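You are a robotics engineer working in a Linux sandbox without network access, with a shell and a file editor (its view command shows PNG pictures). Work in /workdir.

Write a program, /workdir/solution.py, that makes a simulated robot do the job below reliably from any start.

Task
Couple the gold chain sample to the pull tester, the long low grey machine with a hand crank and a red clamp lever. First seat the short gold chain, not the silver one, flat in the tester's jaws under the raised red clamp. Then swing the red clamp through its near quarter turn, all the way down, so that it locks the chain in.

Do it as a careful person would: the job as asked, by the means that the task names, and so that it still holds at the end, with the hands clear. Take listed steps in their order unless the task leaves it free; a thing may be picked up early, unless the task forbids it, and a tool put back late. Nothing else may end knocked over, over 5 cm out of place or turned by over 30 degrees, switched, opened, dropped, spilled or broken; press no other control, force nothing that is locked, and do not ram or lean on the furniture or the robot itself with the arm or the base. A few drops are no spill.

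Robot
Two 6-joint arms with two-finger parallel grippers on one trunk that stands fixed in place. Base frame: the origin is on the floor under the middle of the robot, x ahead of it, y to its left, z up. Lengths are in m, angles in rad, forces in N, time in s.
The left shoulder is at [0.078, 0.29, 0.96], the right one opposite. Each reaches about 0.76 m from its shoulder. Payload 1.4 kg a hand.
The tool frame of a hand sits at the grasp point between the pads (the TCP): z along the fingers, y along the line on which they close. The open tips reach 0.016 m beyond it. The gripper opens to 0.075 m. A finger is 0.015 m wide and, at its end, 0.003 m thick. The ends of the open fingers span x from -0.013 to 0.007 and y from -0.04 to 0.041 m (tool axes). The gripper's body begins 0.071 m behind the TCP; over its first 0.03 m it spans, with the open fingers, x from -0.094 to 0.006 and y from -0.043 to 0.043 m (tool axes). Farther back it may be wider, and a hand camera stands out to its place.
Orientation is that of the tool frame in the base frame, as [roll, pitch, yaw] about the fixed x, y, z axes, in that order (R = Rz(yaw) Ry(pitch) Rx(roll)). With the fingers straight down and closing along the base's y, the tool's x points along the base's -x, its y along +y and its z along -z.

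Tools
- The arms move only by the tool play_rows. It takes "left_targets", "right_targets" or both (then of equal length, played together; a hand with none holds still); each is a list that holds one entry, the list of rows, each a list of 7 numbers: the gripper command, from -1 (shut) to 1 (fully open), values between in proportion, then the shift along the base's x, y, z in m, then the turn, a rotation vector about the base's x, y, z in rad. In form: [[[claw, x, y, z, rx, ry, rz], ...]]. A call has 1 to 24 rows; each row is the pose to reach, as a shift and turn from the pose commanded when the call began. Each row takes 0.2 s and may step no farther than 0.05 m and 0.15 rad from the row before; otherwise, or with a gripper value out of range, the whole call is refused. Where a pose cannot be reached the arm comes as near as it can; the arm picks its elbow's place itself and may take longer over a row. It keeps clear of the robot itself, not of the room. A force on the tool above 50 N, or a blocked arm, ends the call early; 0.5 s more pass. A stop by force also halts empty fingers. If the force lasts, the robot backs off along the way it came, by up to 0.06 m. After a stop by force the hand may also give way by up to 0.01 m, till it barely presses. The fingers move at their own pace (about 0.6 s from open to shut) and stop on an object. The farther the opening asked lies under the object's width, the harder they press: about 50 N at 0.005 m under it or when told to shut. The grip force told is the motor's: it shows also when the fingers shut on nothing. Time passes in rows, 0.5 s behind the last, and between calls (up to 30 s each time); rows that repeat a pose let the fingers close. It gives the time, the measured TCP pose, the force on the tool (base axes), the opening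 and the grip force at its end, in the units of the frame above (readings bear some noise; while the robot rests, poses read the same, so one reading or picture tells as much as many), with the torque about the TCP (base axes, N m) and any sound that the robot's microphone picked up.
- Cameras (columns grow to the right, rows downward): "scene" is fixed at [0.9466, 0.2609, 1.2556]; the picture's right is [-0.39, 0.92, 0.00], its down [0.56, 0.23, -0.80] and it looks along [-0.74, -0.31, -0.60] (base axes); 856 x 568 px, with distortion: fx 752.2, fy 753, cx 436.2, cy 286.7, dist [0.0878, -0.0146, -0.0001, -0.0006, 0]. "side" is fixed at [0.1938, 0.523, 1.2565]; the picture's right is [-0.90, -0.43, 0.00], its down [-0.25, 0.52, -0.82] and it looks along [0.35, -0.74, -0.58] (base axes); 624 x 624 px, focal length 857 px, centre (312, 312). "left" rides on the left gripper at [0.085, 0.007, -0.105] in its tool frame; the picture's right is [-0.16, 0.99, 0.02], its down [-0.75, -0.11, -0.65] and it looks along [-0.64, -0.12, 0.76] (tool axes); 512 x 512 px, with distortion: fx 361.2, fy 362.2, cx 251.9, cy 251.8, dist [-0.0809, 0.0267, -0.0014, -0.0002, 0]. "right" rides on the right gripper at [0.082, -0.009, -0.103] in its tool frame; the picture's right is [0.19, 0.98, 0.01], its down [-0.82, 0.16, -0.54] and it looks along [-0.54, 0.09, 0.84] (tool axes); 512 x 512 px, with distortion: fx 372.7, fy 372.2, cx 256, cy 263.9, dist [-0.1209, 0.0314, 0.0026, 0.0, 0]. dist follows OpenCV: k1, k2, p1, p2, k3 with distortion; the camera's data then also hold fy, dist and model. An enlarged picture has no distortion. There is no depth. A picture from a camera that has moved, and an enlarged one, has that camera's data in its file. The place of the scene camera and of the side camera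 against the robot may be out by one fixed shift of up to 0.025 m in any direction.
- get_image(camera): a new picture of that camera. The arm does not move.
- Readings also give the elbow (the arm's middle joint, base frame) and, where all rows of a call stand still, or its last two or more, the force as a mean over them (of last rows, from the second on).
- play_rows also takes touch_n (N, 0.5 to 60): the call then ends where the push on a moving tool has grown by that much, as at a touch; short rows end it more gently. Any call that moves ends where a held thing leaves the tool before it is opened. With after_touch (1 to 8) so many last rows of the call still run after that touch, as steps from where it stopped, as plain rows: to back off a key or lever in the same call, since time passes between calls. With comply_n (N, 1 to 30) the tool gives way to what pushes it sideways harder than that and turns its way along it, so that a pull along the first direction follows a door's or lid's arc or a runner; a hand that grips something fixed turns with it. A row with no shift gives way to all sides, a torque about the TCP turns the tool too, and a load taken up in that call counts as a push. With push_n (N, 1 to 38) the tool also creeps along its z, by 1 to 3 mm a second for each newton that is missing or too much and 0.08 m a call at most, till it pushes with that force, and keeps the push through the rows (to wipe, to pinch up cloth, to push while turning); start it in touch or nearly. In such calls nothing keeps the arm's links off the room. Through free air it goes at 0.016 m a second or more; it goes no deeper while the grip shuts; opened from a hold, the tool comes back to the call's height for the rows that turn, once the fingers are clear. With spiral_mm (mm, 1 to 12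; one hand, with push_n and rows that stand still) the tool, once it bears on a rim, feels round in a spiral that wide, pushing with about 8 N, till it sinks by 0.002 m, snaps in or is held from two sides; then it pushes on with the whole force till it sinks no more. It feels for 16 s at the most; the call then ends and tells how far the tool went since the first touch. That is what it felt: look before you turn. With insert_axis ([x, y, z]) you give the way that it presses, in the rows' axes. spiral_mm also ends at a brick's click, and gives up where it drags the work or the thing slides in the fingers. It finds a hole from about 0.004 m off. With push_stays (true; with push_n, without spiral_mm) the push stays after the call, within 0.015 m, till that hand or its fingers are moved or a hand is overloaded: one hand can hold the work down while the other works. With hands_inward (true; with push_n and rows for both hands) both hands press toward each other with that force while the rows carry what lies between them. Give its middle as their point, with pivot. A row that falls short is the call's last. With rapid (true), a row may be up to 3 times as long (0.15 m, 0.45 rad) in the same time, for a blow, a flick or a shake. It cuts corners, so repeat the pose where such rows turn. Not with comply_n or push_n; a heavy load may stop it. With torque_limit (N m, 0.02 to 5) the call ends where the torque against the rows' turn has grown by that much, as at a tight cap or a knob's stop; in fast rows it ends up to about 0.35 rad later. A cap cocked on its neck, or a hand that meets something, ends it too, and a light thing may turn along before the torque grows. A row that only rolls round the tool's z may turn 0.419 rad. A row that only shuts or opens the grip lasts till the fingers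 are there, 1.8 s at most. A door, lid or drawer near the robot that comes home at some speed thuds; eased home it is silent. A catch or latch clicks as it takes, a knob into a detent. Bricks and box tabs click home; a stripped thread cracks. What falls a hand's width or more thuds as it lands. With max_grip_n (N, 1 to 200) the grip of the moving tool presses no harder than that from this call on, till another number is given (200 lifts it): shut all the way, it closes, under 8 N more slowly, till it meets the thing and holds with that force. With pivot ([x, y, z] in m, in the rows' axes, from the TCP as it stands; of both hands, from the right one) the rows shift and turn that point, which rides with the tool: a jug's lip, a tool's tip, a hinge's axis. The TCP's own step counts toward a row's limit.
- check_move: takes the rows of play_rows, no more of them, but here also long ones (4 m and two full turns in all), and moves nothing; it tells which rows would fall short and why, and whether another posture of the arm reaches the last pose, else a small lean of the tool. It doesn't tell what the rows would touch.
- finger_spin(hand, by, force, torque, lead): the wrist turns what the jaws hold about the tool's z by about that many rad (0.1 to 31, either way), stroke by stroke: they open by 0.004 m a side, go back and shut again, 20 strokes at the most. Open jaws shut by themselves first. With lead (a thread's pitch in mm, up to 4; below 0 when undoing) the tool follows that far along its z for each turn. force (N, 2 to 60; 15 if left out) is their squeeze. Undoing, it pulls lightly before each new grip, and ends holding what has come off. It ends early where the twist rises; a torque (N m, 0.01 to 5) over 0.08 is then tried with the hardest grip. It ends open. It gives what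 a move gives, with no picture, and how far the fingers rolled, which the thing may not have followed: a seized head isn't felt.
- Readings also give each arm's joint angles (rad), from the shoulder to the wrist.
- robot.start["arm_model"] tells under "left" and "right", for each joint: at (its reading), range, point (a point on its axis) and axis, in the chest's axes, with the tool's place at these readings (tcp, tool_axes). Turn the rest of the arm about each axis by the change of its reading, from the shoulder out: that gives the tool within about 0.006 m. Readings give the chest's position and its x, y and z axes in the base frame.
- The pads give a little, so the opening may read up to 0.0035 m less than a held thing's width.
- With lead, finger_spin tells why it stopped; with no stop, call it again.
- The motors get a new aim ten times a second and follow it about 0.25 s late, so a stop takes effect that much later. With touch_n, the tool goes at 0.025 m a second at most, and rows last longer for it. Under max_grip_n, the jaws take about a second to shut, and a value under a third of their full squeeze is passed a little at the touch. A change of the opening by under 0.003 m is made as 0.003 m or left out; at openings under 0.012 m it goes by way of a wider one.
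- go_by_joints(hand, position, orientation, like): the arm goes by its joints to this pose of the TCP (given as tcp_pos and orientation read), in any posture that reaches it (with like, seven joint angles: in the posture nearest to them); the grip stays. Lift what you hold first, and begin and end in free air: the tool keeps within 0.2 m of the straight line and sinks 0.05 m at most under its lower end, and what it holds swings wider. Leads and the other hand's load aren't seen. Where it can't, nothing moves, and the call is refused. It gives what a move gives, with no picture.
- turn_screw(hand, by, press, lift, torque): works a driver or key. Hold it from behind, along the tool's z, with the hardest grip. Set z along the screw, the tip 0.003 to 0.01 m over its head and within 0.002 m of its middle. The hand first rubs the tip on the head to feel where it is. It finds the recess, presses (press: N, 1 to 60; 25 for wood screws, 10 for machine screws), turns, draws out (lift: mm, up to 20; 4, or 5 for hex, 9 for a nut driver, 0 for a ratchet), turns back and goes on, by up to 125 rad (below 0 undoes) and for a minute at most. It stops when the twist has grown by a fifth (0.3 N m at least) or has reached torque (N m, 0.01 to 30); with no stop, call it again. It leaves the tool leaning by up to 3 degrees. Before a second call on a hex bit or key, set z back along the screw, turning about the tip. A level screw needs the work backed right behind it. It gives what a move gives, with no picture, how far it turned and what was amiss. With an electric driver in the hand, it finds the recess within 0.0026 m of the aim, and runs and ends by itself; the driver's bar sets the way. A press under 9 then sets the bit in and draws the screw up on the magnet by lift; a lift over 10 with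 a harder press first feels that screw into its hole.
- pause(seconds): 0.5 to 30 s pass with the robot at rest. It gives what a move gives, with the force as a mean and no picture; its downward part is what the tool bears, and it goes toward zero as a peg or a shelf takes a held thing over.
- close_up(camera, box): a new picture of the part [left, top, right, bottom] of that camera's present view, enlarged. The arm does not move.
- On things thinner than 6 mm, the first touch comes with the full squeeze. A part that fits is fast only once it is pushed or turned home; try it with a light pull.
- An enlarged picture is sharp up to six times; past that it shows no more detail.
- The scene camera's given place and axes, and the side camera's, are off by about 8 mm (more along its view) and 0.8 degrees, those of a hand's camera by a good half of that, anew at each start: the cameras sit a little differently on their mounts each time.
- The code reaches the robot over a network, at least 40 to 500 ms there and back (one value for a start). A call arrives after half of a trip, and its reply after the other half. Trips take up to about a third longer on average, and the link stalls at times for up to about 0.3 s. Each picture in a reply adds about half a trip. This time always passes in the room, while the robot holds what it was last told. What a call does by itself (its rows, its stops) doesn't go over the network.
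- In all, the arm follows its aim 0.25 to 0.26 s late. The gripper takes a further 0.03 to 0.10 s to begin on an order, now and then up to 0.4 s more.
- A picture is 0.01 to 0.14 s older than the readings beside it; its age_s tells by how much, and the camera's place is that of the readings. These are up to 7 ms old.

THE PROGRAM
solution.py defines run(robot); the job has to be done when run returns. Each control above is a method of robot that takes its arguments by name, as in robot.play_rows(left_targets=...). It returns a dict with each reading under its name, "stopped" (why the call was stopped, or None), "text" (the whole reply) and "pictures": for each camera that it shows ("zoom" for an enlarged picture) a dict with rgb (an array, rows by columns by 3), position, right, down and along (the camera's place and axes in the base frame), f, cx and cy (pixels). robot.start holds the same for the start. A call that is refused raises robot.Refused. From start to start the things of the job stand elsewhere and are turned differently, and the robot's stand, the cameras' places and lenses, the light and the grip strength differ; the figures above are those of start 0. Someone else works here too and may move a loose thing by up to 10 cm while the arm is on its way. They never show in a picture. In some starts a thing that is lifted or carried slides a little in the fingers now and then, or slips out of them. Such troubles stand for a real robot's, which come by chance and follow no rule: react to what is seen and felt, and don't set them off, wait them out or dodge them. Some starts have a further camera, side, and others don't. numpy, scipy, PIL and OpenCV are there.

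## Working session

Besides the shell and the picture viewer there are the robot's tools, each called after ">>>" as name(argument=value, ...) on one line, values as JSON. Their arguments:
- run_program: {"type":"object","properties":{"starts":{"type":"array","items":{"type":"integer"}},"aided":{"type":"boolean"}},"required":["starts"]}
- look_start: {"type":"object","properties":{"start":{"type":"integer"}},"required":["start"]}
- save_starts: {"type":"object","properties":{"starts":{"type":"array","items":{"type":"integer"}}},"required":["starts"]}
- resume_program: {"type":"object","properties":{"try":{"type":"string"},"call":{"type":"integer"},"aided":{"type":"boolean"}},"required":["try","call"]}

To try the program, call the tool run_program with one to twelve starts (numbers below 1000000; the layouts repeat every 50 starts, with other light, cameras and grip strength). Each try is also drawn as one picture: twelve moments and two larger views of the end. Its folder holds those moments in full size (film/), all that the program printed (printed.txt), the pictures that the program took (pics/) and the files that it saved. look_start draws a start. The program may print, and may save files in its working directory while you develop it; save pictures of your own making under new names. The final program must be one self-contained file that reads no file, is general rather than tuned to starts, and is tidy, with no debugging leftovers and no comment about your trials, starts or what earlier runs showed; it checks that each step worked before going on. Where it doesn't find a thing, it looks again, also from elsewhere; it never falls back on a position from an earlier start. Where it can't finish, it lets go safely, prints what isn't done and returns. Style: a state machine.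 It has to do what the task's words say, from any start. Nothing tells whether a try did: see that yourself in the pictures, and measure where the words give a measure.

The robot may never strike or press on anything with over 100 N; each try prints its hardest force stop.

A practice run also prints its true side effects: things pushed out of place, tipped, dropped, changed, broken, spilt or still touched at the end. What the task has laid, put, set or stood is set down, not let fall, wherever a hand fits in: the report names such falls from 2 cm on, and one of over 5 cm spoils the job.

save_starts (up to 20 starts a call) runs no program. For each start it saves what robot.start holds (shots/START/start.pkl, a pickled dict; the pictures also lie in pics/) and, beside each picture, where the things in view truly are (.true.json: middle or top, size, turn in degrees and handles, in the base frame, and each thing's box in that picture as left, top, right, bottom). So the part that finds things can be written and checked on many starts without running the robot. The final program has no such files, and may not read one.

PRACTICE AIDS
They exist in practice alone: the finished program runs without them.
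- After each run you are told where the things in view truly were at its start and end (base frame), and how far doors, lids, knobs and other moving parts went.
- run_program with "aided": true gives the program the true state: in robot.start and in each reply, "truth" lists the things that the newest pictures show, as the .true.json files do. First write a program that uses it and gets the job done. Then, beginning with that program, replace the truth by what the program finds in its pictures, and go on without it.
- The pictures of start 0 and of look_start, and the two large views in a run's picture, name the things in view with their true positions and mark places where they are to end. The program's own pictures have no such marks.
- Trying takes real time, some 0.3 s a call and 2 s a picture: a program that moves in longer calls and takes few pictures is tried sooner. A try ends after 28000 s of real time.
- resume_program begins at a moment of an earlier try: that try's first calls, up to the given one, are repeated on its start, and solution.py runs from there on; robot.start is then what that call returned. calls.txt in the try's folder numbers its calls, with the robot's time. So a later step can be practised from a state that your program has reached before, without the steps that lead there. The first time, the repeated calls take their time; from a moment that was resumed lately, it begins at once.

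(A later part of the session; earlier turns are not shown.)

```bash
cd /workdir && ls src dev runs && cat src/a_geometry.py src/b_tester.py
```

```text
dev:
V.pkl
V2.pkl
a.png
base.py
e1.py
e2.py
em.py
m_left.png
m_scene.png
m_side.png
mont.py
parts.pkl
sheet.py
summ.py
t1.py
t2.py
t3.py
t4.py
t5.py
t6.py
t7.py
t8.py
tips.pkl
tr.py
vis0.py

runs:
003_start11
003_start3
003_start5
004_start11
005_start2
005_start27
005_start5
006_start11
006_start27
006_start8

src:
a_geometry.py
b_tester.py
c_arm.py
d_scene.py
"""Seat the gold chain in the pull tester's jaws and swing the red clamp down on it.

The job is a state machine (class Job). All planning is done in the tester's frame: the origin
is the middle of the seat, x points away from the robot, y along the machine toward its gauge,
z up. Every picture is registered on a box model of the tester, which also calibrates the arms.
"""
import itertools

import cv2
import numpy as np
from scipy.spatial.transform import Rotation

MM = 0.001
DEG = np.pi / 180
X, Y, Z = np.eye(3)


# ---------------------------------------------------------------------------- poses and cameras

def pose(shift=(0, 0, 0), turn=(0, 0, 0)):
    """4 x 4 pose (or a stack of them) from a shift and a rotation vector."""
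    shift, turn = np.broadcast_arrays(np.asarray(shift, float), np.asarray(turn, float))
    out = np.zeros(shift.shape[:-1] + (4, 4))
    out[..., :3, :3] = Rotation.from_rotvec(turn.copy()).as_matrix()
    out[..., :3, 3] = shift
    out[..., 3, 3] = 1
    return out


def turned(axis, angle):
    return pose(turn=np.multiply.outer(angle, axis))


def turn_of(frame):
    return Rotation.from_matrix(frame[..., :3, :3]).as_rotvec()


def inverse(frame):
    return np.linalg.inv(frame)


def carry(frame, points):
    """Points given in a frame (or in each of a stack of frames), seen from outside it."""
    points = np.asarray(points, float)
    origin = frame[..., :3, 3] if points.ndim == 1 else frame[..., None, :3, 3]
    return points @ np.swapaxes(frame[..., :3, :3], -1, -2) + origin


def difference(goal, start):
    """Shift and turn, in the outer axes, that lead from one pose to another."""
    return np.concatenate([goal[..., :3, 3] - start[..., :3, 3], turn_of(goal @ inverse(start))], -1)


def advanced(start, step):
    """The pose that a shift and turn, in the outer axes, lead to."""
    out = pose(turn=step[..., 3:]) @ start
    out[..., :3, 3] = start[..., :3, 3] + step[..., :3]
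    return out


def length(vectors):
    return np.linalg.norm(vectors, axis=-1)


def unit(vectors):
    return vectors / np.maximum(length(vectors), 1e-12)[..., None]


def grid(*values):
    return np.array(list(itertools.product(*values)), float)


def sample(image, pixels, border=cv2.BORDER_REPLICATE):
    """Values of a picture at a two-dimensional array of pixel positions."""
    return cv2.remap(image, np.clip(pixels, -9999, 9999).astype(np.float32), None,
                     cv2.INTER_LINEAR, borderMode=border)


def log_colour(rgb):
    return np.log(np.asarray(rgb, np.float32) + 15)


class View:
    """One picture with its lens."""

    def __init__(self, picture):
        self.rgb = np.ascontiguousarray(picture["rgb"], np.uint8)
        self.focal = np.array([picture["f"], picture.get("fy", picture["f"])], float)
        self.centre = np.array([picture["cx"], picture["cy"]]) - 0.5
        self.dist = np.array(picture.get("dist", np.zeros(5)), float)
        axes = np.array([picture["right"], picture["down"], picture["along"]], float).T
        self.told = pose(picture["position"], turn_of(axes))  # base frame, as reported
        self.pose = None                                      # tester frame, once registered
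        self.clear = np.ones(self.rgb.shape[:2], np.float32)  # 0 where the fingers are
        self.arm = None                                       # the arm that the camera rides on
        self.locked = False                                   # whether the tester's model fitted

    def project(self, points, frame=None):
        """Pixels of points, for the camera at the given pose (by default its registered one)."""
        local = carry(inverse(self.pose if frame is None else frame), points)
        depth = np.maximum(local[..., 2], 1e-4)
        x, y = local[..., 0] / depth, local[..., 1] / depth
        k1, k2, p1, p2 = self.dist[:4]
        r2 = np.minimum(x * x + y * y, 2.0)
        gain = 1 + r2 * (k1 + r2 * k2) + 2 * np.clip(p1 * y + p2 * x, -0.1, 0.1)
        return np.stack([x * gain + p2 * r2, y * gain + p1 * r2], -1) * self.focal + self.centre

    def shows(self, pixels):
        return sample(self.clear, pixels, cv2.BORDER_CONSTANT) > 0.99


# ---------------------------------------------------------------------------- the tester's shape

BLACK, GREY, STEEL = (40, 40, 40), (105, 110, 115), (120, 116, 110)
BLUE, WHITE, RED, BENCH = (35, 80, 160), (190, 195, 175), (190, 45, 50), (190, 145, 40)

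# Rounded boxes in mm at scale 1: x range, y range, z range, radius of the edges, colour.
FIXED_PARTS = {
    "plate": (-56.8, 62.2, -210.2, 210.2, -48.6, -40.6, 0.8, BLACK),
    "bed": (-37.4, 42.6, -185.7, 185.7, -40.3, 0.2, 3.3, GREY),
    "gauge": (-32.6, 37.9, 70.4, 180.6, 0.8, 45.7, 9.2, BLUE),
    "headstock": (-32.3, 37.6, -183.2, -148.0, 0.2, 71.1, 3.1, GREY),
    "fixed jaw": (-22.2, 27.5, 47.7, 68.3, 0.6, 20.2, 0.6, STEEL),
    "moving jaw": (-22.1, 27.3, -74.4, -50.3, 0.3, 37.0, 1.3, STEEL),
    "left post": (30.5, 42.5, 29.8, 40.4, -0.5, 23.4, 2.2, STEEL),
    "right post": (30.5, 42.5, -40.4, -29.8, -0.5, 23.4, 2.2, STEEL),
    "label": (-38.1, -38.0, -70.4, 70.4, -31.7, -8.9, 0.0, WHITE),
    "display": (-16.6, 5.8, 105.2, 165.7, 47.9, 48.0, 0.0, WHITE),
    "bezel": (-20.0, 9.4, 101.6, 169.2, 45.9, 47.5, 0.0, BLACK),
    "switch plate": (-4.2, 29.5, 74.5, 96.2, 46.1, 47.0, 0.0, BLACK),
    "switch": (0.0, 26.0, 78.0, 92.0, 48.2, 57.0, 2.0, RED),
    "spindle": (-2.5, 7.5, -148.0, -74.4, 24.0, 34.0, 4.9, STEEL),
    "crank": (-10.0, 16.0, -252.0, -183.2, -14.0, 61.0, 6.0, BLACK),
    "left bolt": (-53.0, -37.0, 190.0, 206.0, -40.6, -33.0, 3.0, STEEL),
    "right bolt": (-53.0, -37.0, -206.0, -190.0, -40.6, -33.0, 3.0, STEEL),
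}
# The clamp's parts, measured from its hinge with the clamp shut.
CLAMP_PARTS = {
    "left bar": (-58.6, -9.9, 27.8, 38.6, -10.0, 0.6, 0.2, BLACK),
    "right bar": (-58.6, -9.9, -38.6, -27.8, -10.0, 0.6, 0.2, BLACK),
    "cross bar": (-67.9, -56.7, -42.2, 42.2, 0.0, 7.6, 1.3, BLACK),
    "stem": (-80.0, -66.0, -5.0, 5.0, 2.0, 9.0, 1.5, BLACK),
    "handle": (-91.0, -77.6, -30.0, 30.0, 7.2, 20.6, 6.7, RED),
}
ROUGH_PARTS = ("switch", "spindle", "crank", "left bolt", "right bolt", "stem")  # edges unused
PART_NAMES = list(FIXED_PARTS) + list(CLAMP_PARTS)
HINGE = np.array([37.1, 0.0, 16.1]) * MM
HANDLE = np.array([-84.3, 0.0, 13.9]) * MM
HANDLE_LENGTH = 60 * MM
CLAMP_RAISED = 80 * DEG
CHAIN_SIZE = np.array([82.0, 13.0, 6.0]) * MM
LINK_PITCH = 11 * MM


class Tester:
    """The tester's boxes at a horizontal scale, a vertical scale and an angle of the clamp."""

    def __init__(self, wide, tall, clamp):
        parts = list(FIXED_PARTS.values()) + list(CLAMP_PARTS.values())
        sizes = np.array([part[:7] for part in parts]) * MM
        self.scale = np.array([wide, wide, tall])
        self.low, self.high = sizes[:, 0:6:2] * self.scale, sizes[:, 1:6:2] * self.scale
        self.radius = sizes[:, 6] * (wide + tall) / 2
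        self.colours = log_colour([part[7] for part in parts] + [BENCH])
        self.frames = np.array([np.eye(4)] * len(FIXED_PARTS) + [self.hinge(clamp)] * len(CLAMP_PARTS))
        self.bench = self.low[PART_NAMES.index("plate"), 2]
        self.ledge = self.high[PART_NAMES.index("plate"), 2]
        self.chain = CHAIN_SIZE * self.scale

    def hinge(self, angle):
        return pose(HINGE * self.scale) @ turned(Y, angle)

    def handle(self, angle):
        return carry(self.hinge(angle), HANDLE * self.scale)

    def cast(self, eye, points):
        """For each part and point: how far (1 = at the point) the line of sight gets into it."""
        turns = self.frames[:, :3, :3]
        start = (eye - self.frames[:, None, :3, 3]) @ turns
        way = (points - eye) @ turns
        way[np.abs(way) < 1e-9] = 1e-9
        trim = 0.15 * self.radius[:, None]
        a = ((self.low + trim)[:, None] - start) / way
        b = ((self.high - trim)[:, None] - start) / way
        enter, leave = np.minimum(a, b).max(-1), np.maximum(a, b).min(-1)
        return np.where((enter <= leave) & (enter > 0), enter, np.inf)

    def distance(self, points):
        """Distance of points from the nearest part or the bench; negative inside."""
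        nearest = points[..., 2] - self.bench
        for frame, low, high in zip(self.frames, self.low, self.high):
            out = np.abs(carry(inverse(frame), points) - (low + high) / 2) - (high - low) / 2
            nearest = np.minimum(nearest, length(np.maximum(out, 0)) + np.minimum(out.max(-1), 0))
        return nearest

    def outline(self, view):
        """Samples of the parts' visible outlines, as a dict of arrays; None if there are few."""
        eye = view.pose[:3, 3]
        used = [i for i, name in enumerate(PART_NAMES) if name not in ROUGH_PARTS]
        part, axis, first, second = grid(used, range(3), (-1, 1), (-1, 1)).astype(int).T
        along = np.eye(3)[axis]
        side = np.roll(along, 1, 1) * first[:, None] + np.roll(along, 2, 1) * second[:, None]
        half = (self.high - self.low)[part] / 2 - self.radius[part, None]
        middle = (self.high + self.low)[part] / 2 + side * half
        sight = middle - carry(inverse(self.frames), eye)[part]
        outward = unit(np.cross(along, sight))
        outward *= np.sign((outward * side).sum(1))[:, None]
        span = 2 * (half * along).sum(1)
        count = np.clip(span * view.focal[0] / length(sight) / 7, 2, 40).astype(int)
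        count *= (outward * side >= 0).all(1) & (span > 6 * MM)

        edge = np.repeat(np.arange(len(count)), count)
        share = np.concatenate([(np.arange(n) + 0.5) / n - 0.5 for n in count if n])
        part = part[edge]
        local = (middle[edge] + outward[edge] * self.radius[part, None]
                 + along[edge] * (span[edge] * share)[:, None])
        turns, origins = self.frames[part, :3, :3], self.frames[part, :3, 3]
        along, outward, points, heights = (np.einsum("nij,nj->ni", turns, v)
                                           for v in (along[edge], outward[edge], local, local * Z))
        points, heights = points + origins, heights + origins * Z

        depth = np.maximum((points - eye) @ view.pose[:3, 2], 1e-3)
        step = np.maximum(1.5 * depth / view.focal[0], 0.6 * MM + 0.3 * self.radius[part])
        step = step[:, None] * outward
        inside, outside = self.cast(eye, points - step), self.cast(eye, points + step)
        own = (part, np.arange(len(part)))
        inside[own], outside[own] = np.minimum(inside[own], 1), np.inf
        behind = np.where(np.isfinite(outside.min(0)), outside.argmin(0), -1)
        pixels = view.project(points)
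        seen = ((depth > 0.03) & view.shows(pixels[None])[0] & (inside.argmin(0) == part)
                & (outside.min(0) > 1 - 12 * MM / depth))
        if seen.sum() < 10:
            return None
        normals = unit(view.project(points + along * 1e-4) - pixels)[:, ::-1] * [1, -1]
        normals *= np.sign(((view.project(points + step) - pixels) * normals).sum(1))[:, None]
        found = dict(part=part, pixels=pixels, normals=normals,
                     per_wide=(points - heights) / self.scale[0], per_tall=heights / self.scale[2],
                     contrast=self.colours[behind] - self.colours[part])
        return {name: values[seen] for name, values in found.items()}


def find_edges(view, outline, reach):
    """For each outline sample: how far along its normal the picture's edge lies, and a weight."""
    image = cv2.GaussianBlur(log_colour(view.rgb), (0, 0), max(0.7, reach / 12))
    pixels, normals, contrast = outline["pixels"], outline["normals"], outline["contrast"]
    stride = 0.5 if reach < 5 else 1.0
    steps = np.arange(-reach - 2 * stride, reach + 2.1 * stride, stride)
    line = pixels[:, None] + steps[:, None] * normals[:, None]
    tangents = (normals[:, ::-1] * [1, -1])[:, None]
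    profile = np.mean([sample(image, line + k * tangents) for k in (-2, 0, 2)], 0)
    slope = np.gradient(profile, stride, axis=1)
    signed = length(contrast) > 0.5
    score = np.where(signed[:, None], (slope * unit(contrast)[:, None]).sum(2), length(slope))
    before, here, after = score[:, :-2], score[:, 1:-1], score[:, 2:]
    peaks = here * ((here >= before) & (here > after)) * np.exp(-0.5 * (steps[1:-1] / reach) ** 2)
    peaks *= view.shows(line[:, 1:-1])
    best = (np.arange(len(peaks)), peaks.argmax(1))
    curve = np.minimum(before[best] - 2 * here[best] + after[best], -1e-6)
    offset = steps[1:-1][best[1]] + stride * np.clip((before[best] - after[best]) / (2 * curve), -1, 1)
    weight = np.clip(peaks[best] / 0.15, 0, 1) * (peaks[best] > 0.03) * np.where(signed, 1, 0.5)
    return offset, weight


def edges_met(view, outline):
    """Which outline samples lie on an edge of the picture."""
    offset, weight = find_edges(view, outline, 3)
    return (weight > 0) & (np.abs(offset) < 1.3)


def gauge_sightings(view):
    """Pixel and apparent size of each blue blob that frames a pale display."""
    hsv = cv2.cvtColor(cv2.GaussianBlur(view.rgb, (0, 0), 0.8), cv2.COLOR_RGB2HSV)
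    blue = cv2.inRange(hsv, (98, 100, 30), (124, 255, 255))
    blue = cv2.morphologyEx(blue, cv2.MORPH_OPEN, np.ones((2, 2), np.uint8))
    found = []
    for contour in cv2.findContours(blue, cv2.RETR_EXTERNAL, cv2.CHAIN_APPROX_SIMPLE)[0]:
        if cv2.contourArea(contour) < 150:
            continue
        hull = cv2.fillConvexPoly(np.zeros_like(blue), cv2.convexHull(contour), 1) > 0
        green = view.rgb[..., 1]
        pale = hull & (hsv[..., 1] < 90) & (green > 1.5 * np.median(green[hull & (blue > 0)]))
        count, _, stats, centres = cv2.connectedComponentsWithStats(pale.astype(np.uint8))
        if count > 1:
            largest = 1 + stats[1:, cv2.CC_STAT_AREA].argmax()
            if 0.03 < stats[largest, cv2.CC_STAT_AREA] / hull.sum() < 0.3:
                found.append((centres[largest], np.sqrt(hull.sum())))
    return sorted(found, key=lambda sighting: -sighting[1])[:3]
```

```bash
cd /workdir && cat src/c_arm.py src/d_scene.py
```

```text
# ---------------------------------------------------------------------------- the arms

FULL_OPENING = 75 * MM
FINGERTIP = np.array([1.0, 0.0, 16.0]) * MM  # tool frame, midway between the tips
DOWNWARD = turned(Y, np.pi)
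MOVING_JOINTS = [0, 1, 3, 4, 5, 6]
# A finger in the tool frame, in mm: z, its thickness there, and x of its slanted edge.
FINGER = np.array([(-58, 24.0, -88), (-50, 24.0, -70), (-30, 15.6, -45), (-20, 11.2, -35),
                   (-10, 7.5, -26), (0, 5.7, -17.5), (13, 3.3, -6), (16, 2.0, -3)]) * MM
FINGER_BACK = 6 * MM  # x of its straight edge


def finger_section(z):
    return np.interp(z, FINGER[:, 0], FINGER[:, 1]), np.interp(z, FINGER[:, 0], FINGER[:, 2])


def both_fingers(points, opening):
    """Points of one finger, measured from its pad, placed on each of the two."""
    points = np.asarray(points) + Y * opening / 2
    return np.array([points, points * [1, -1, 1]])


def hand_spheres(opening):
    """Centres and radii of spheres that cover the hand, all but the ends of its fingers."""
    finger = []
    for z in np.arange(-58, 3, 12) * MM:
        thick, slant = finger_section(z)
        finger += [(x, thick - 2 * MM, z) for x in np.linspace(slant, FINGER_BACK, 4)]
    groups = [(both_fingers(finger, opening).reshape(-1, 3), 2),
              (grid(np.linspace(-86, -2, 6), (-38, 0, 38), (-76, -92)) * MM, 9),
              (grid([-42], [0], (-120, -150)) * MM, 36),
              (grid([-42], [0], (-190, -240)) * MM, 55),
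              (grid((20, 45, 70), [0], [-120]) * MM, 12),
              (grid([93], [0], [-117]) * MM, 27)]
    return (np.concatenate([centres for centres, _ in groups]),
            np.concatenate([np.full(len(centres), radius * MM) for centres, radius in groups]))


class Arm:
    """One arm as its motors know it: kinematics, readings, rows and the camera on its hand."""

    def __init__(self, robot, hand):
        self.robot, self.hand = robot, hand
        self.side = 1 if hand == "left" else -1
        model = robot.start["arm_model"][hand]
        chest = np.array(robot.start["chest position"])
        self.home_joints = np.array(model["at"])[MOVING_JOINTS]
        self.limits = np.array(model["range"])[MOVING_JOINTS].T
        self.points = np.array(model["point"])[MOVING_JOINTS] + chest
        self.axes = unit(np.array(model["axis"])[MOVING_JOINTS])
        self.home = pose(model["tcp"] + chest, turn_of(np.array(model["tool_axes"]).T))
        self.read(robot.start)
        self.command = self.pose.copy()
        self.asked_opening = self.opening
        self.finger_views = []
        self.camera_error = np.zeros(3)
        self.view = self.mount = None

    def read(self, reply):
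        turn = Rotation.from_euler("xyz", reply[self.hand + "_orientation"]).as_rotvec()
        self.pose = pose(reply[self.hand + "_tcp_pos"], turn)
        self.joints = np.array(reply[self.hand + "_joint angles"])[MOVING_JOINTS]
        self.opening = reply[self.hand + "_opening"]
        self.force = np.array(reply[self.hand + "_force"])

    def forward(self, joints):
        """Tool pose at the given joint angles."""
        out = np.eye(4)
        for i, (point, axis) in enumerate(zip(self.points, self.axes)):
            out = out @ pose(point) @ turned(axis, joints[..., i] - self.home_joints[i]) @ pose(-point)
        return out @ self.home

    def solve(self, tool):
        """Joint angles (elbow up) of tool poses, and whether the arm is long enough for them."""
        base, shoulder, elbow, wrist, _, roll = self.points
        roll_axis = self.axes[5]
        knuckle = roll + roll_axis * ((self.points[4] - roll) @ roll_axis)
        upper, fore, link = length(np.diff([shoulder, elbow, wrist, knuckle], axis=0))

        def angles(frame):
            way = carry(frame @ inverse(self.home), knuckle) - base
            heading = np.arctan2(way[..., 1], way[..., 0])
            local = (turned(Z, -heading) @ frame @ DOWNWARD)[..., :3, :3]
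            pitch = np.arctan2(local[..., 0, 2], local[..., 2, 2])
            sway = -np.arcsin(np.clip(local[..., 1, 2], -1, 1))
            spin = np.arctan2(local[..., 1, 0], local[..., 1, 1])
            out = length(way[..., :2]) - length((shoulder - base)[:2]) + link * np.sin(pitch)
            up = way[..., 2] - (shoulder - base)[2] + link * np.cos(pitch)
            cosine = (out ** 2 + up ** 2 - upper ** 2 - fore ** 2) / (2 * upper * fore)
            bend = np.arccos(np.clip(cosine, -1, 1))
            lean = np.arctan2(out, up) - np.arctan2(fore * np.sin(bend), upper + fore * np.cos(bend))
            return np.stack([heading, lean, bend, pitch - lean - bend, sway, spin], -1)

        ahead = np.cross(self.axes[3], wrist - knuckle)
        signs = np.sign([self.axes[0, 2], 1, 1, 1, self.axes[4] @ ahead, -roll_axis @ self.home[:3, 2]])
        wanted = angles(tool)
        return self.home_joints + signs * (wanted - angles(self.home)), wanted[..., 2]

    def allows(self, joints, bend, spare):
        """Whether postures keep so many rad from the joints' ends and from a straight elbow."""
        within = (joints > self.limits[0] + spare) & (joints < self.limits[1] - spare)
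        return within.all(-1) & (bend > 0.15 + 3 * spare)

    def play(self, poses, opening=None, **options):
        """Command these tool poses, one a row. False if the arm was stopped or fell short."""
        if opening is not None:
            self.asked_opening = opening
        claw = float(np.clip(2 * self.asked_opening / FULL_OPENING - 1, -1, 1))
        for first in range(0, len(poses), 20):
            batch = np.array(poses[first:first + 20])
            rows = [[claw] + row for row in difference(batch, self.command).tolist()]
            reply = self.robot.play_rows(**{self.hand + "_targets": [rows]}, **options)
            self.read(reply)
            if reply["stopped"] or "out of reach" in reply["text"]:
                self.command = self.pose.copy()
                return False
            self.command = batch[-1]
        return True

    def line(self, goal, stride):
        """Rows along the straight way from the commanded pose to a goal."""
        step = difference(goal, self.command)
        count = int(max(length(step[:3]) / stride, length(step[3:]) / 0.1)) + 1
        return list(advanced(self.command, np.outer(np.arange(1, count + 1) / count, step)))

    def set_fingers(self, opening, **options):
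        rows = 2 + int(3 * abs(opening - self.opening) / FULL_OPENING)
        return self.play([self.command] * rows, opening, **options)

    def adopt(self, picture):
        """A view of this hand's camera, with the camera placed by the fingers that it sees."""
        view = View(picture)
        view.arm = self
        told = inverse(self.pose) @ view.told
        if self.opening > 0.03 and len(self.finger_views) < 6:
            self.finger_views.append((view, told, self.opening))
            self.locate_camera()
        self.view, self.mount = view, pose(self.camera_error) @ told
        finger = [(x, y, z) for z, thick, slant in FINGER for y in (0, thick) for x in (FINGER_BACK, slant)]
        body = grid((-90, 8), (-55, 55), (-58, -95)) * MM
        for points in [*both_fingers(finger, self.opening), body]:
            corners = view.project(points, self.mount).round().astype(np.int32)
            cv2.fillConvexPoly(view.clear, cv2.convexHull(corners), 0)
        view.clear = cv2.erode(view.clear, np.ones((7, 7), np.uint8))
        return view

    def locate_camera(self):
        """Find the shift of the camera that lays the fingers' outline on their edges."""
        heights = np.linspace(-28, 13, 12) * MM
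        thick, slant = finger_section(heights)
        outer = np.c_[np.full(12, FINGER_BACK), thick, heights]
        inner = np.c_[slant, np.zeros(12), heights][7:]
        end = grid([5.5], (0.6, 1.1, 1.6), [16]) * MM
        outward = np.array([Y] * len(outer) + [-Y] * len(inner) + [Z] * len(end))
        edge = np.concatenate([outer, inner, end])
        shift = np.zeros(3)
        for stride, count in ((1.5 * MM, 11), (0.5 * MM, 4), (0.15 * MM, 4)):
            shifts = shift + grid(*[np.arange(-count, count + 1) * stride] * 3)
            score = 0
            for view, told, opening in self.finger_views:
                image = cv2.GaussianBlur(log_colour(view.rgb.max(2)), (0, 0), max(0.7, stride / MM))
                out, inside = (
                    sample(image, view.project(
                        both_fingers(edge + sign * max(stride, 0.5 * MM) * outward, opening)
                        .reshape(-1, 3) - shifts[:, None], told))
                    for sign in (1, -1))
                score = score + np.tanh(1.5 * (out - inside)).sum(1)
            shift = shifts[score.argmax()]
        self.camera_error = shift


# ---------------------------------------------------------------------------- registration

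class Scene:
    """Kalman filter over the tester's place and size and the errors of the arms' readings."""

    # State: the tester's position, heading and two scales; for each arm six joint offsets and
    # an offset of the hand; and the slack that only the newest picture's camera has.
    ARM = {"left": slice(6, 18), "right": slice(18, 30)}
    SLACK = slice(30, 36)
    TESTER_SPREAD = [0.3, 0.3, 0.3, 10 * DEG, 0.07, 0.08]
    ARM_SPREAD = [0.7 * DEG] * 3 + [2 * DEG, 2 * DEG, 3 * DEG] + [2.5 * MM] * 3 + [0.7 * DEG] * 3
    HAND_SLACK = [1.5 * MM] * 3 + [0.35 * DEG] * 3
    FIXED_SLACK = [20 * MM] * 3 + [1 * DEG] * 3

    def __init__(self):
        self.state = np.zeros(36)
        self.state[4:6] = 1
        self.cover = np.diag(np.square(self.TESTER_SPREAD + 2 * self.ARM_SPREAD + self.HAND_SLACK))
        self.cover[4, 5] = self.cover[5, 4] = 0.7 * self.TESTER_SPREAD[4] * self.TESTER_SPREAD[5]
        self.slack = {hand: np.zeros(6) for hand in self.ARM}
        self.clamp = CLAMP_RAISED

    @property
    def tester(self):
        return Tester(*self.state[4:6], self.clamp)

    def frame(self, state=None):
        """The tester's frame in the base frame."""
        state = self.state if state is None else state
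        return pose(state[..., :3]) @ turned(Z, state[..., 3])

    def hand(self, arm, state=None):
        """Where the tool truly is, in the tester's frame."""
        slack = self.slack[arm.hand] if state is None else state[..., self.SLACK]
        state = self.state if state is None else state
        errors = state[..., self.ARM[arm.hand]]
        bent = arm.forward(arm.joints + errors[..., :6]) @ inverse(arm.forward(arm.joints))
        offset = errors[..., 6:] + slack
        return inverse(self.frame(state)) @ bent @ arm.pose @ pose(offset[..., :3], offset[..., 3:])

    def joints(self, arm, tool, spare=0.06):
        """Joint readings that truly put the tool at these poses, and whether they can be had."""
        errors = self.state[self.ARM[arm.hand]]
        offset = errors[6:] + self.slack[arm.hand]
        joints, bend = arm.solve(self.frame() @ tool @ inverse(pose(offset[:3], offset[3:])))
        return joints - errors[:6], arm.allows(joints - errors[:6], bend, spare)

    def camera(self, view, state):
        if view.arm:
            return self.hand(view.arm, state) @ view.arm.mount
        slack = state[..., self.SLACK]
        return inverse(self.frame(state)) @ view.told @ pose(slack[..., :3], slack[..., 3:])

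    def fit(self, view, guess, reach):
        """Pull the model onto a view's edges: share and number of edges met, state, covariance."""
        prior = np.r_[guess[:30], np.zeros(6)]
        cover = np.zeros((36, 36))
        cover[:30, :30] = self.cover[:30, :30]
        cover[30:, 30:] = np.diag(np.square(self.HAND_SLACK if view.arm else self.FIXED_SLACK))
        known, state = inverse(cover), prior.copy()
        information = known
        for radius in [r for r in (45, 30, 20, 14, 9, 6, 4, 3, 3) if r <= reach] + [0]:
            view.pose = self.camera(view, state)
            outline = Tester(*state[4:6], self.clamp).outline(view)
            if outline is None or np.abs(state[4:6] - 1).max() > 0.3:
                return 0.0, 0, prior, cover
            if not radius:
                met = edges_met(view, outline)
                return met.mean(), met.sum(), state, inverse(information)
            offset, weight = find_edges(view, outline, radius)
            for softness in (2, 3, 5):
                trials = state + np.vstack([np.zeros(36), 1e-5 * np.eye(36)])
                points = (trials[:, 4, None, None] * outline["per_wide"]
                          + trials[:, 5, None, None] * outline["per_tall"])
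                moved = view.project(points, self.camera(view, trials)) - outline["pixels"]
                misses = (moved * outline["normals"]).sum(2) - offset
                slopes = (misses[1:] - misses[0]) / 1e-5
                spread = max(1.0, radius / softness)
                trust = weight / (1 + (misses[0] / spread) ** 2) ** 2 / (2.5 * spread) ** 2
                information = known + (slopes * trust) @ slopes.T
                state -= np.linalg.solve(information,
                                         slopes @ (trust * misses[0]) + known @ (state - prior))

    def accept(self, view, fits, least_share, least_count):
        """Take over the best of some fits, if it is good enough, and place the view by it."""
        share, count, state, cover = max(fits, key=lambda fit: fit[0] * fit[1])
        view.locked = share >= least_share and count >= least_count
        if view.locked:
            self.state, self.cover = state, cover
        else:
            self.state[self.SLACK] = 0
        if view.arm:
            self.slack[view.arm.hand] = self.state[self.SLACK].copy()
        view.pose = self.camera(view, self.state)
        return view.locked

    def register(self, view):
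        """Place a view against the tester, whose place is roughly known."""
        fits = []
        for reach in (14, 30, 45, 6):
            fits.append(self.fit(view, self.state, reach))
            if fits[-1][0] > 0.8:
                break
        return self.accept(view, fits, 0.6, 50)

    def discover(self, view):
        """Look for the tester in a view with no idea of its place, beginning at its blue gauge."""
        fits = []
        for pixel, size in gauge_sightings(view):
            sight = np.r_[(pixel - view.centre) / view.focal, 1] * view.focal[0] / size
            for heading, gauge_size in grid(np.array([0, -9, 9, -20, 20]) * DEG, (0.096, 0.085, 0.108)):
                guess = self.state.copy()
                display = carry(turned(Z, heading), np.reshape(FIXED_PARTS["display"][:6], (3, 2)).mean(1) * MM)
                guess[:4] = [*(carry(view.told, sight * gauge_size) - display), heading]
                fits.append(self.fit(view, guess, max(14, 0.4 * size)))
                if fits[-1][0] > 0.75 and fits[-1][1] > 150:
                    return self.accept(view, fits[-1:], 0.75, 150)
        return bool(fits) and self.accept(view, fits, 0.65, 120)
```

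```bash
cd /workdir && cat dev/base.py dev/e2.py dev/vis0.py dev/tr.py dev/t8.py dev/sheet.py
```

```text
import numpy as np, cv2, pickle, time
from scipy.spatial.transform import Rotation as Rot
np.set_printoptions(precision=4,suppress=True,linewidth=170)
def unit(v): 
    v=np.asarray(v,float); return v/np.linalg.norm(v)
def rv(v): return Rot.from_rotvec(v).as_matrix()
def vec(R): return Rot.from_matrix(R).as_rotvec()
def eul(e): return Rot.from_euler('xyz',e).as_matrix()
DOWN=np.diag([-1.,1,-1])
JI=[0,1,3,4,5,6]
class Kin:
    def __init__(s,start,hand):
        m=start['arm_model'][hand]; c=np.array(start['chest position'])
        s.q0=np.array(m['at'])[JI]; s.rng=np.array(m['range'])[JI]
        s.P=np.array(m['point'])[JI]+c; s.A=np.array([unit(a) for a in np.array(m['axis'])[JI]])
        s.p0=np.array(m['tcp'])+c; s.R0=Rot.from_matrix(np.array(m['tool_axes']).T).as_matrix()
    def fk(s,q,jac=False):
        R=np.eye(3); t=np.zeros(3); ax=[]; pt=[]
        for a,p,d in zip(s.A,s.P,np.asarray(q)-s.q0):
            ax.append(R@a); pt.append(R@p+t)
            Q=cv2.Rodrigues(a*d)[0]; t=t+R@(p-Q@p); R=R@Q
        p=R@s.p0+t
        if jac:
            ax=np.array(ax); return p,R@s.R0,np.vstack([np.cross(ax,p-np.array(pt)).T,ax.T])
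        return p,R@s.R0
    def ik(s,p,R,q=None):
        q=s.q0.copy() if q is None else np.array(q)
        for i in range(60):
            a,B,J=s.fk(q,True); e=np.r_[p-a,vec(R@B.T)]
            if np.abs(e).max()<1e-4: return q
            d=np.linalg.solve(J.T@J+1e-4*np.eye(6),J.T@e); d*=min(1,0.4/np.abs(d).max())
            q=np.clip(q+d,s.rng[:,0],s.rng[:,1])
        return None
class Rec:
    def __init__(s,robot): s.r=robot; s.log=[('start',{},robot.start)]; s.start=robot.start; s.Refused=robot.Refused
    def __getattr__(s,n):
        def f(**k):
            r=getattr(s.r,n)(**k); s.log.append((n,k,r)); return r
        return f
    def save(s): pickle.dump(s.log,open('log.pkl','wb'))
class Arm:
    def __init__(s,robot,hand):
        s.robot=robot; s.h=hand; s.k=Kin(robot.start,hand); s.read(robot.start); s.cp=s.p.copy(); s.cR=s.R.copy(); s.g=1
    def read(s,r):
        h=s.h; s.r=r; s.p=np.array(r[h+'_tcp_pos']); s.R=eul(r[h+'_orientation']); s.q=np.array(r[h+'_joint angles'])[JI]; s.F=np.array(r[h+'_force']); s.op=r[h+'_opening']
    def rep(s,tag=''):
        a,B=s.k.fk(s.q)
        ex={k:v for k,v in s.r.items() if not k.startswith(('left','right','chest','text','truth','pictures','time')) and v is not None}
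        print(tag,s.h,'t',s.r['time'],'p',s.p,'p-cmd',((s.p-s.cp)*1e3).round(1),'rot',np.degrees(vec(s.R@s.cR.T)).round(1),'fk',((a-s.p)*1e3).round(1),'F',s.F,'op',s.op,ex)
    def move(s,p=None,R=None,g=None,step=0.03,hold=0,**kw):
        p=s.cp if p is None else np.array(p,float); R=s.cR if R is None else R
        if g is not None: s.g=g
        d=p-s.cp; w=vec(R@s.cR.T)
        n=int(max(1,np.ceil(np.linalg.norm(d)/step),np.ceil(np.linalg.norm(w)/0.14)))
        rows=[[float(s.g),*map(float,d*i/n),*map(float,w*i/n)] for i in list(range(1,n+1))+[n]*hold]
        r=s.robot.play_rows(**{s.h+'_targets':[rows]},**kw); s.cp=p.copy(); s.cR=R.copy(); s.read(r); return r
    def go(s,p,R):
        r=s.robot.go_by_joints(hand=s.h,position=[float(x) for x in p],orientation=[float(x) for x in Rot.from_matrix(R).as_euler('xyz')])
        s.cp=np.array(p,float); s.cR=R.copy(); s.read(r); return r
def truth(r):
    T={}
    for t in r['truth']: T.setdefault(t['name'],t)
    return T
def rx(a): return rv([np.radians(a),0,0])
def ry(a): return rv([0,np.radians(a),0])
def rz(a): return rv([0,0,np.radians(a)])
def run(robot):
    robot=Rec(robot)
    try: main(robot)
    finally: robot.save()
_L=open('dbg.txt','w')
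def print(*a):
    _L.write(' '.join(str(x) for x in a)+'\n'); _L.flush()
def main(robot):
    T=truth(robot.start); J=np.array(T['pull tester jaws']['top']); Y=rz(T['pull tester jaws']['yaw']+90)
    tz=T['chain test length']['foot_top_z'][0]
    chains=[np.array(t['centre']) for t in robot.start['truth'] if t['name'].startswith('chain')]
    A={h:Arm(robot,h) for h in ('left','right')}
    for h,sg in (('left',1),('right',-1)):
        a=A[h]; a.move([a.p[0],a.p[1],max(a.p[2],J[2]+0.2)]); a.move([0.27,sg*0.36,J[2]+0.25],DOWN); a.rep('park')
    L,Rr=A['left'],A['right']
    if abs(J[0]-0.558)<0.002:
        L.move([0.36,0.08,1.0],DOWN,0)
        Rr.move([0.36,-0.1,1.05],rz(90)@ry(-53)@DOWN,1,hold=2); Rr.rep('peer')
        for R in (DOWN,rz(-90)@DOWN):
            L.move([0.36,0.08,0.98],R,0,hold=2)
            p=robot.get_image(camera='right')['pictures']['right']
            d=L.p-L.R[:,2]*0.03-p['position']; z=d@p['along']
            u,v=p['cx']+p['f']*(d@p['right'])/z, p['cy']+p['f']*(d@p['down'])/z
            robot.close_up(camera='right',box=[int(u-70),int(v-70),int(u+70),int(v+70)])
        for h,sg in (('right',-1),('left',1)): A[h].move([0.27,sg*0.36,J[2]+0.25],DOWN,1)
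    for h,sg in (('left',1),('right',-1)):
        a=A[h]
        for y in (0.08,0.13,0.03,0.18,-0.02):
            P=J+Y@[-0.15,sg*y,0]; P[2]=tz
            if min(np.linalg.norm(P-c) for c in chains)>0.09: break
        R=Y@DOWN
        if a.k.ik(P+[0,0,0.07],R) is None: continue
        for g in (1,0.2,-0.6,-1):
            a.move(P+[0,0,0.06],R,g,hold=3); a.rep('g'); robot.get_image(camera=h)
        a.move(P+[0,0,0.045],R,-0.5,hold=1); a.rep('pre')
        r=a.move(P+[0,0,-0.01],step=0.005,touch_n=4); a.rep('touch'); print(r['text'][:60],r['text'][-200:])
        robot.get_image(camera=h)
        a.cp=a.p.copy()
        a.move(hold=3); a.rep('hold')
        for i in range(4): a.move(a.cp+[0,0,0.004],hold=2); a.rep('up')
        for i in range(8): a.move(a.cp-[0,0,0.003],hold=2); a.rep('down')
        robot.get_image(camera=h)
        a.move(a.cp+[0,0,0.04],hold=2); a.rep('up')
        a.move(a.cp-[0,0,0.02],hold=2); a.rep('down')
        a.move(hold=12,push_n=4); a.rep('push')
        a.move(hold=3); a.rep('hold')
        a.move(a.cp+[0,0,0.1],hold=2); a.rep('up')
        a.go([0.27,sg*0.36,J[2]+0.25],DOWN); a.rep('go')
import numpy as np, cv2, pickle,sys
sys.path.insert(0,'/workdir/dev')
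from scipy.spatial.transform import Rotation as Rot
from tr import gt
from sheet import sheet
def rv(v): return cv2.Rodrigues(np.asarray(v,float))[0]
def vec(R): return Rot.from_matrix(R).as_rotvec()
def eul(e): return Rot.from_euler('xyz',e).as_matrix()
def true_tester(s=None,T=None):
    T=T or gt(s); J=np.array(T['pull tester jaws']['top'])
    M=[[0,0,0],[37.1,0,16.1]]; X=[J,T['pull tester clamp']['pivot']]
    for n,m in (('crank',[3,-184.1,47.4]),('power switch',[13.1,85.1,49.5])):
        if 'pull tester '+n in T: M.append(m); X.append(T['pull tester '+n]['pivot'])
    M=np.array(M)/1e3; X=np.array(X); m=M[:,0]+1j*M[:,1]; x=X[:,0]+1j*X[:,1]
    c=T['chain test length']
    k=((x-x.mean())*np.conj(m-m.mean())).sum(); den=(abs(m-m.mean())**2).sum()
    k0=(c['size'][0]/.082+T['pull tester jaws']['size'][0]/.088)/2*np.exp(1j*np.radians(T['pull tester jaws']['yaw']+90))
    k=(k+k0*0.005)/(den+0.005)
    o=x.mean()-k*m.mean()
    sz,z=np.polyfit(np.r_[M[:,2],-.0486],np.r_[X[:,2],c['foot_top_z'][0]],1)
    return np.array([o.real,o.imag,z,np.angle(k),abs(k),sz])
class Cam:
    def __init__(s,p):
        s.rgb=p['rgb']; s.C=np.array(p['position'],float); s.R=Rot.from_matrix(np.array([p['right'],p['down'],p['along']]).T).as_matrix()
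        s.f=np.array([p['f'],p.get('fy',p['f'])]); s.c=np.array([p['cx'],p['cy']])-0.5; s.k=np.array(p.get('dist',np.zeros(5)),float)
    def pix(s,Xc):
        x=Xc[...,0]/Xc[...,2]; y=Xc[...,1]/Xc[...,2]; r2=np.minimum(x*x+y*y,2); k=s.k
        g=1+r2*(k[0]+r2*k[1])
        return np.stack([x*g+2*k[2]*x*y+k[3]*(r2+2*x*x),y*g+k[2]*(r2+2*y*y)+2*k[3]*x*y],-1)*s.f+s.c
    def project(s,X): return s.pix((np.asarray(X)-s.C)@s.R)
    def rays(s,uv):
        K=np.array([[s.f[0],0,s.c[0]],[0,s.f[1],s.c[1]],[0,0,1]])
        n=cv2.undistortPoints(np.asarray(uv,float).reshape(-1,1,2),K,s.k).reshape(-1,2)
        return np.c_[n,np.ones(len(n))]@s.R.T
def local_cam(p,t):
    c=Cam(p); Y=rv([0,0,t[3]]); c.C=Y.T@(c.C-t[:3]); c.R=Y.T@c.R; return c
def pics(run):
    log=pickle.load(open(f'/workdir/runs/{run}/log.pkl','rb')); out=[]; last=None
    for i,(n,k,r) in enumerate(log):
        if 'left_tcp_pos' in r: last=r
        for c,p in r.get('pictures',{}).items(): out.append((i,k.get('camera',c),p,last))
    return out
import json,glob,os
import numpy as np
np.set_printoptions(precision=3,suppress=True,linewidth=170)
def gt(s):
    T={}; ch=[]
    for f in sorted(glob.glob(f'/workdir/shots/{s}/pics/*.true.json')):
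        th=json.load(open(f))['things']
        for i,t in enumerate(th):
            if t['name']=='chain test length' and not (i==0 and len(th)>1 and th[1]['name']=='pull tester jaws'): ch.append(t); continue
            T.setdefault(t['name'],t)
    for t in ch:
        if t['centre']!=T['chain test length']['centre']: T['silver']=t
    return T
if __name__=='__main__':
  rows=[]
  for s in range(40):
    T=gt(s)
    if 'pull tester crank' not in T or 'pull tester power switch' not in T: continue
    J=np.array(T['pull tester jaws']['top']); cr=np.array(T['pull tester crank']['pivot'])-J; sw=np.array(T['pull tester power switch']['pivot'])-J
    pv=np.array(T['pull tester clamp']['pivot'])-J; h=np.array(T['pull tester clamp']['handles'][0])-J
    c=T['chain test length']; tz=c['foot_top_z'][0]-J[2]
    d=sw-cr; L=np.hypot(*d[:2]); a=np.degrees(np.arctan2(d[1],d[0]))-90
    y=np.radians(T['pull tester jaws']['yaw']+90); R=np.array([[np.cos(y),np.sin(y),0],[-np.sin(y),np.cos(y),0],[0,0,1]])
    sc=L/0.27; sz=(cr[2]-tz)/0.096
    S=np.array([sc,sc,sz])
    rows.append(np.r_[sc,sz,sz/sc,a-np.degrees(y),c['size'][0]/sc*1e3,tz/sz*1e3,R@cr/S*1e3,R@sw/S*1e3,R@pv/S*1e3,R@(h-pv)/sc*1e3,(J[2]+tz)])
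    print(s,'%.3f %.3f'%(sc,sz),'gold',(R@(np.array(c['centre'])-J)/S)[:2],'silver',(R@(np.array(T['silver']['centre'])-J)/S)[:2] if 'silver' in T else None,'mag',(R@(np.array(T['magnifying glass']['centre'])-J)/S)[:2] if 'magnifying glass' in T else None,'tub',(R@(np.array(T['green pass tub']['centre'])-J)/S)[:2] if 'green pass tub' in T else None)
  rows=np.array(rows); print(rows.mean(0)); print(rows.std(0)); print(rows.min(0)); print(rows.max(0))
import sys,pickle,time,glob
sys.path.insert(0,'/workdir/dev')
from vis0 import true_tester
exec(''.join(open(f).read() for f in sorted(glob.glob('/workdir/src/[a-d]_*.py'))))
np.set_printoptions(precision=1,suppress=True,linewidth=200)
class R: pass
for s in range(40):
    r=R(); r.start=pickle.load(open(f'/workdir/shots/{s}/start.pkl','rb')); t=true_tester(s); o=[]; t0=time.time()
    for cam in('left','right','scene','side'):
        sc=Scene()
        if cam in('left','right'):
            a=Arm(r,cam); v=a.adopt(r.start['pictures'][cam])
            q=a.joints+np.random.uniform(-.4,.4,(50,6)); e=abs(a.solve(a.forward(q))[0]-q).max(1); assert np.median(e)<0.005,e
            o.append(str((a.camera_error*1e3).round().astype(int)))
        else: v=View(r.start['pictures'][cam])
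        ok=sc.discover(v)
        o.append(f'{cam[:2]} %3.0f %4.1f |'%(length(sc.state[:3]-t[:3])*1e3,(sc.state[3]-t[3])/DEG) if ok else f'{cam[:2]} -{len(gauge_sightings(v))}- |')
    print(s,*o,'%.1fs'%(time.time()-t0))
import sys,cv2,glob,numpy as np,os
def sheet(ims,cols,W,out='/workdir/dev/a.png',labels=None,H=None):
    H=H or W
    o=[]
    for i,im in enumerate(ims):
        s=min(W/im.shape[1],H/im.shape[0]); r=cv2.resize(im,None,fx=s,fy=s,interpolation=cv2.INTER_AREA if s<1 else cv2.INTER_CUBIC)[:H,:W]
        c=np.zeros((H,W,3),np.uint8); c[:r.shape[0],:r.shape[1]]=r
        if labels: cv2.putText(c,str(labels[i]),(3,15),0,0.5,(0,0,0),3); cv2.putText(c,str(labels[i]),(3,15),0,0.5,(255,255,255),1)
        o.append(c)
    while len(o)%cols: o.append(o[0]*0)
    cv2.imwrite(out,np.vstack([np.hstack(o[i:i+cols]) for i in range(0,len(o),cols)]))
if __name__=='__main__':
    f=sys.argv[3:]
    sheet([cv2.imread(x) for x in f],int(sys.argv[1]),int(sys.argv[2]),labels=[os.path.basename(x)[:-4] for x in f])
```

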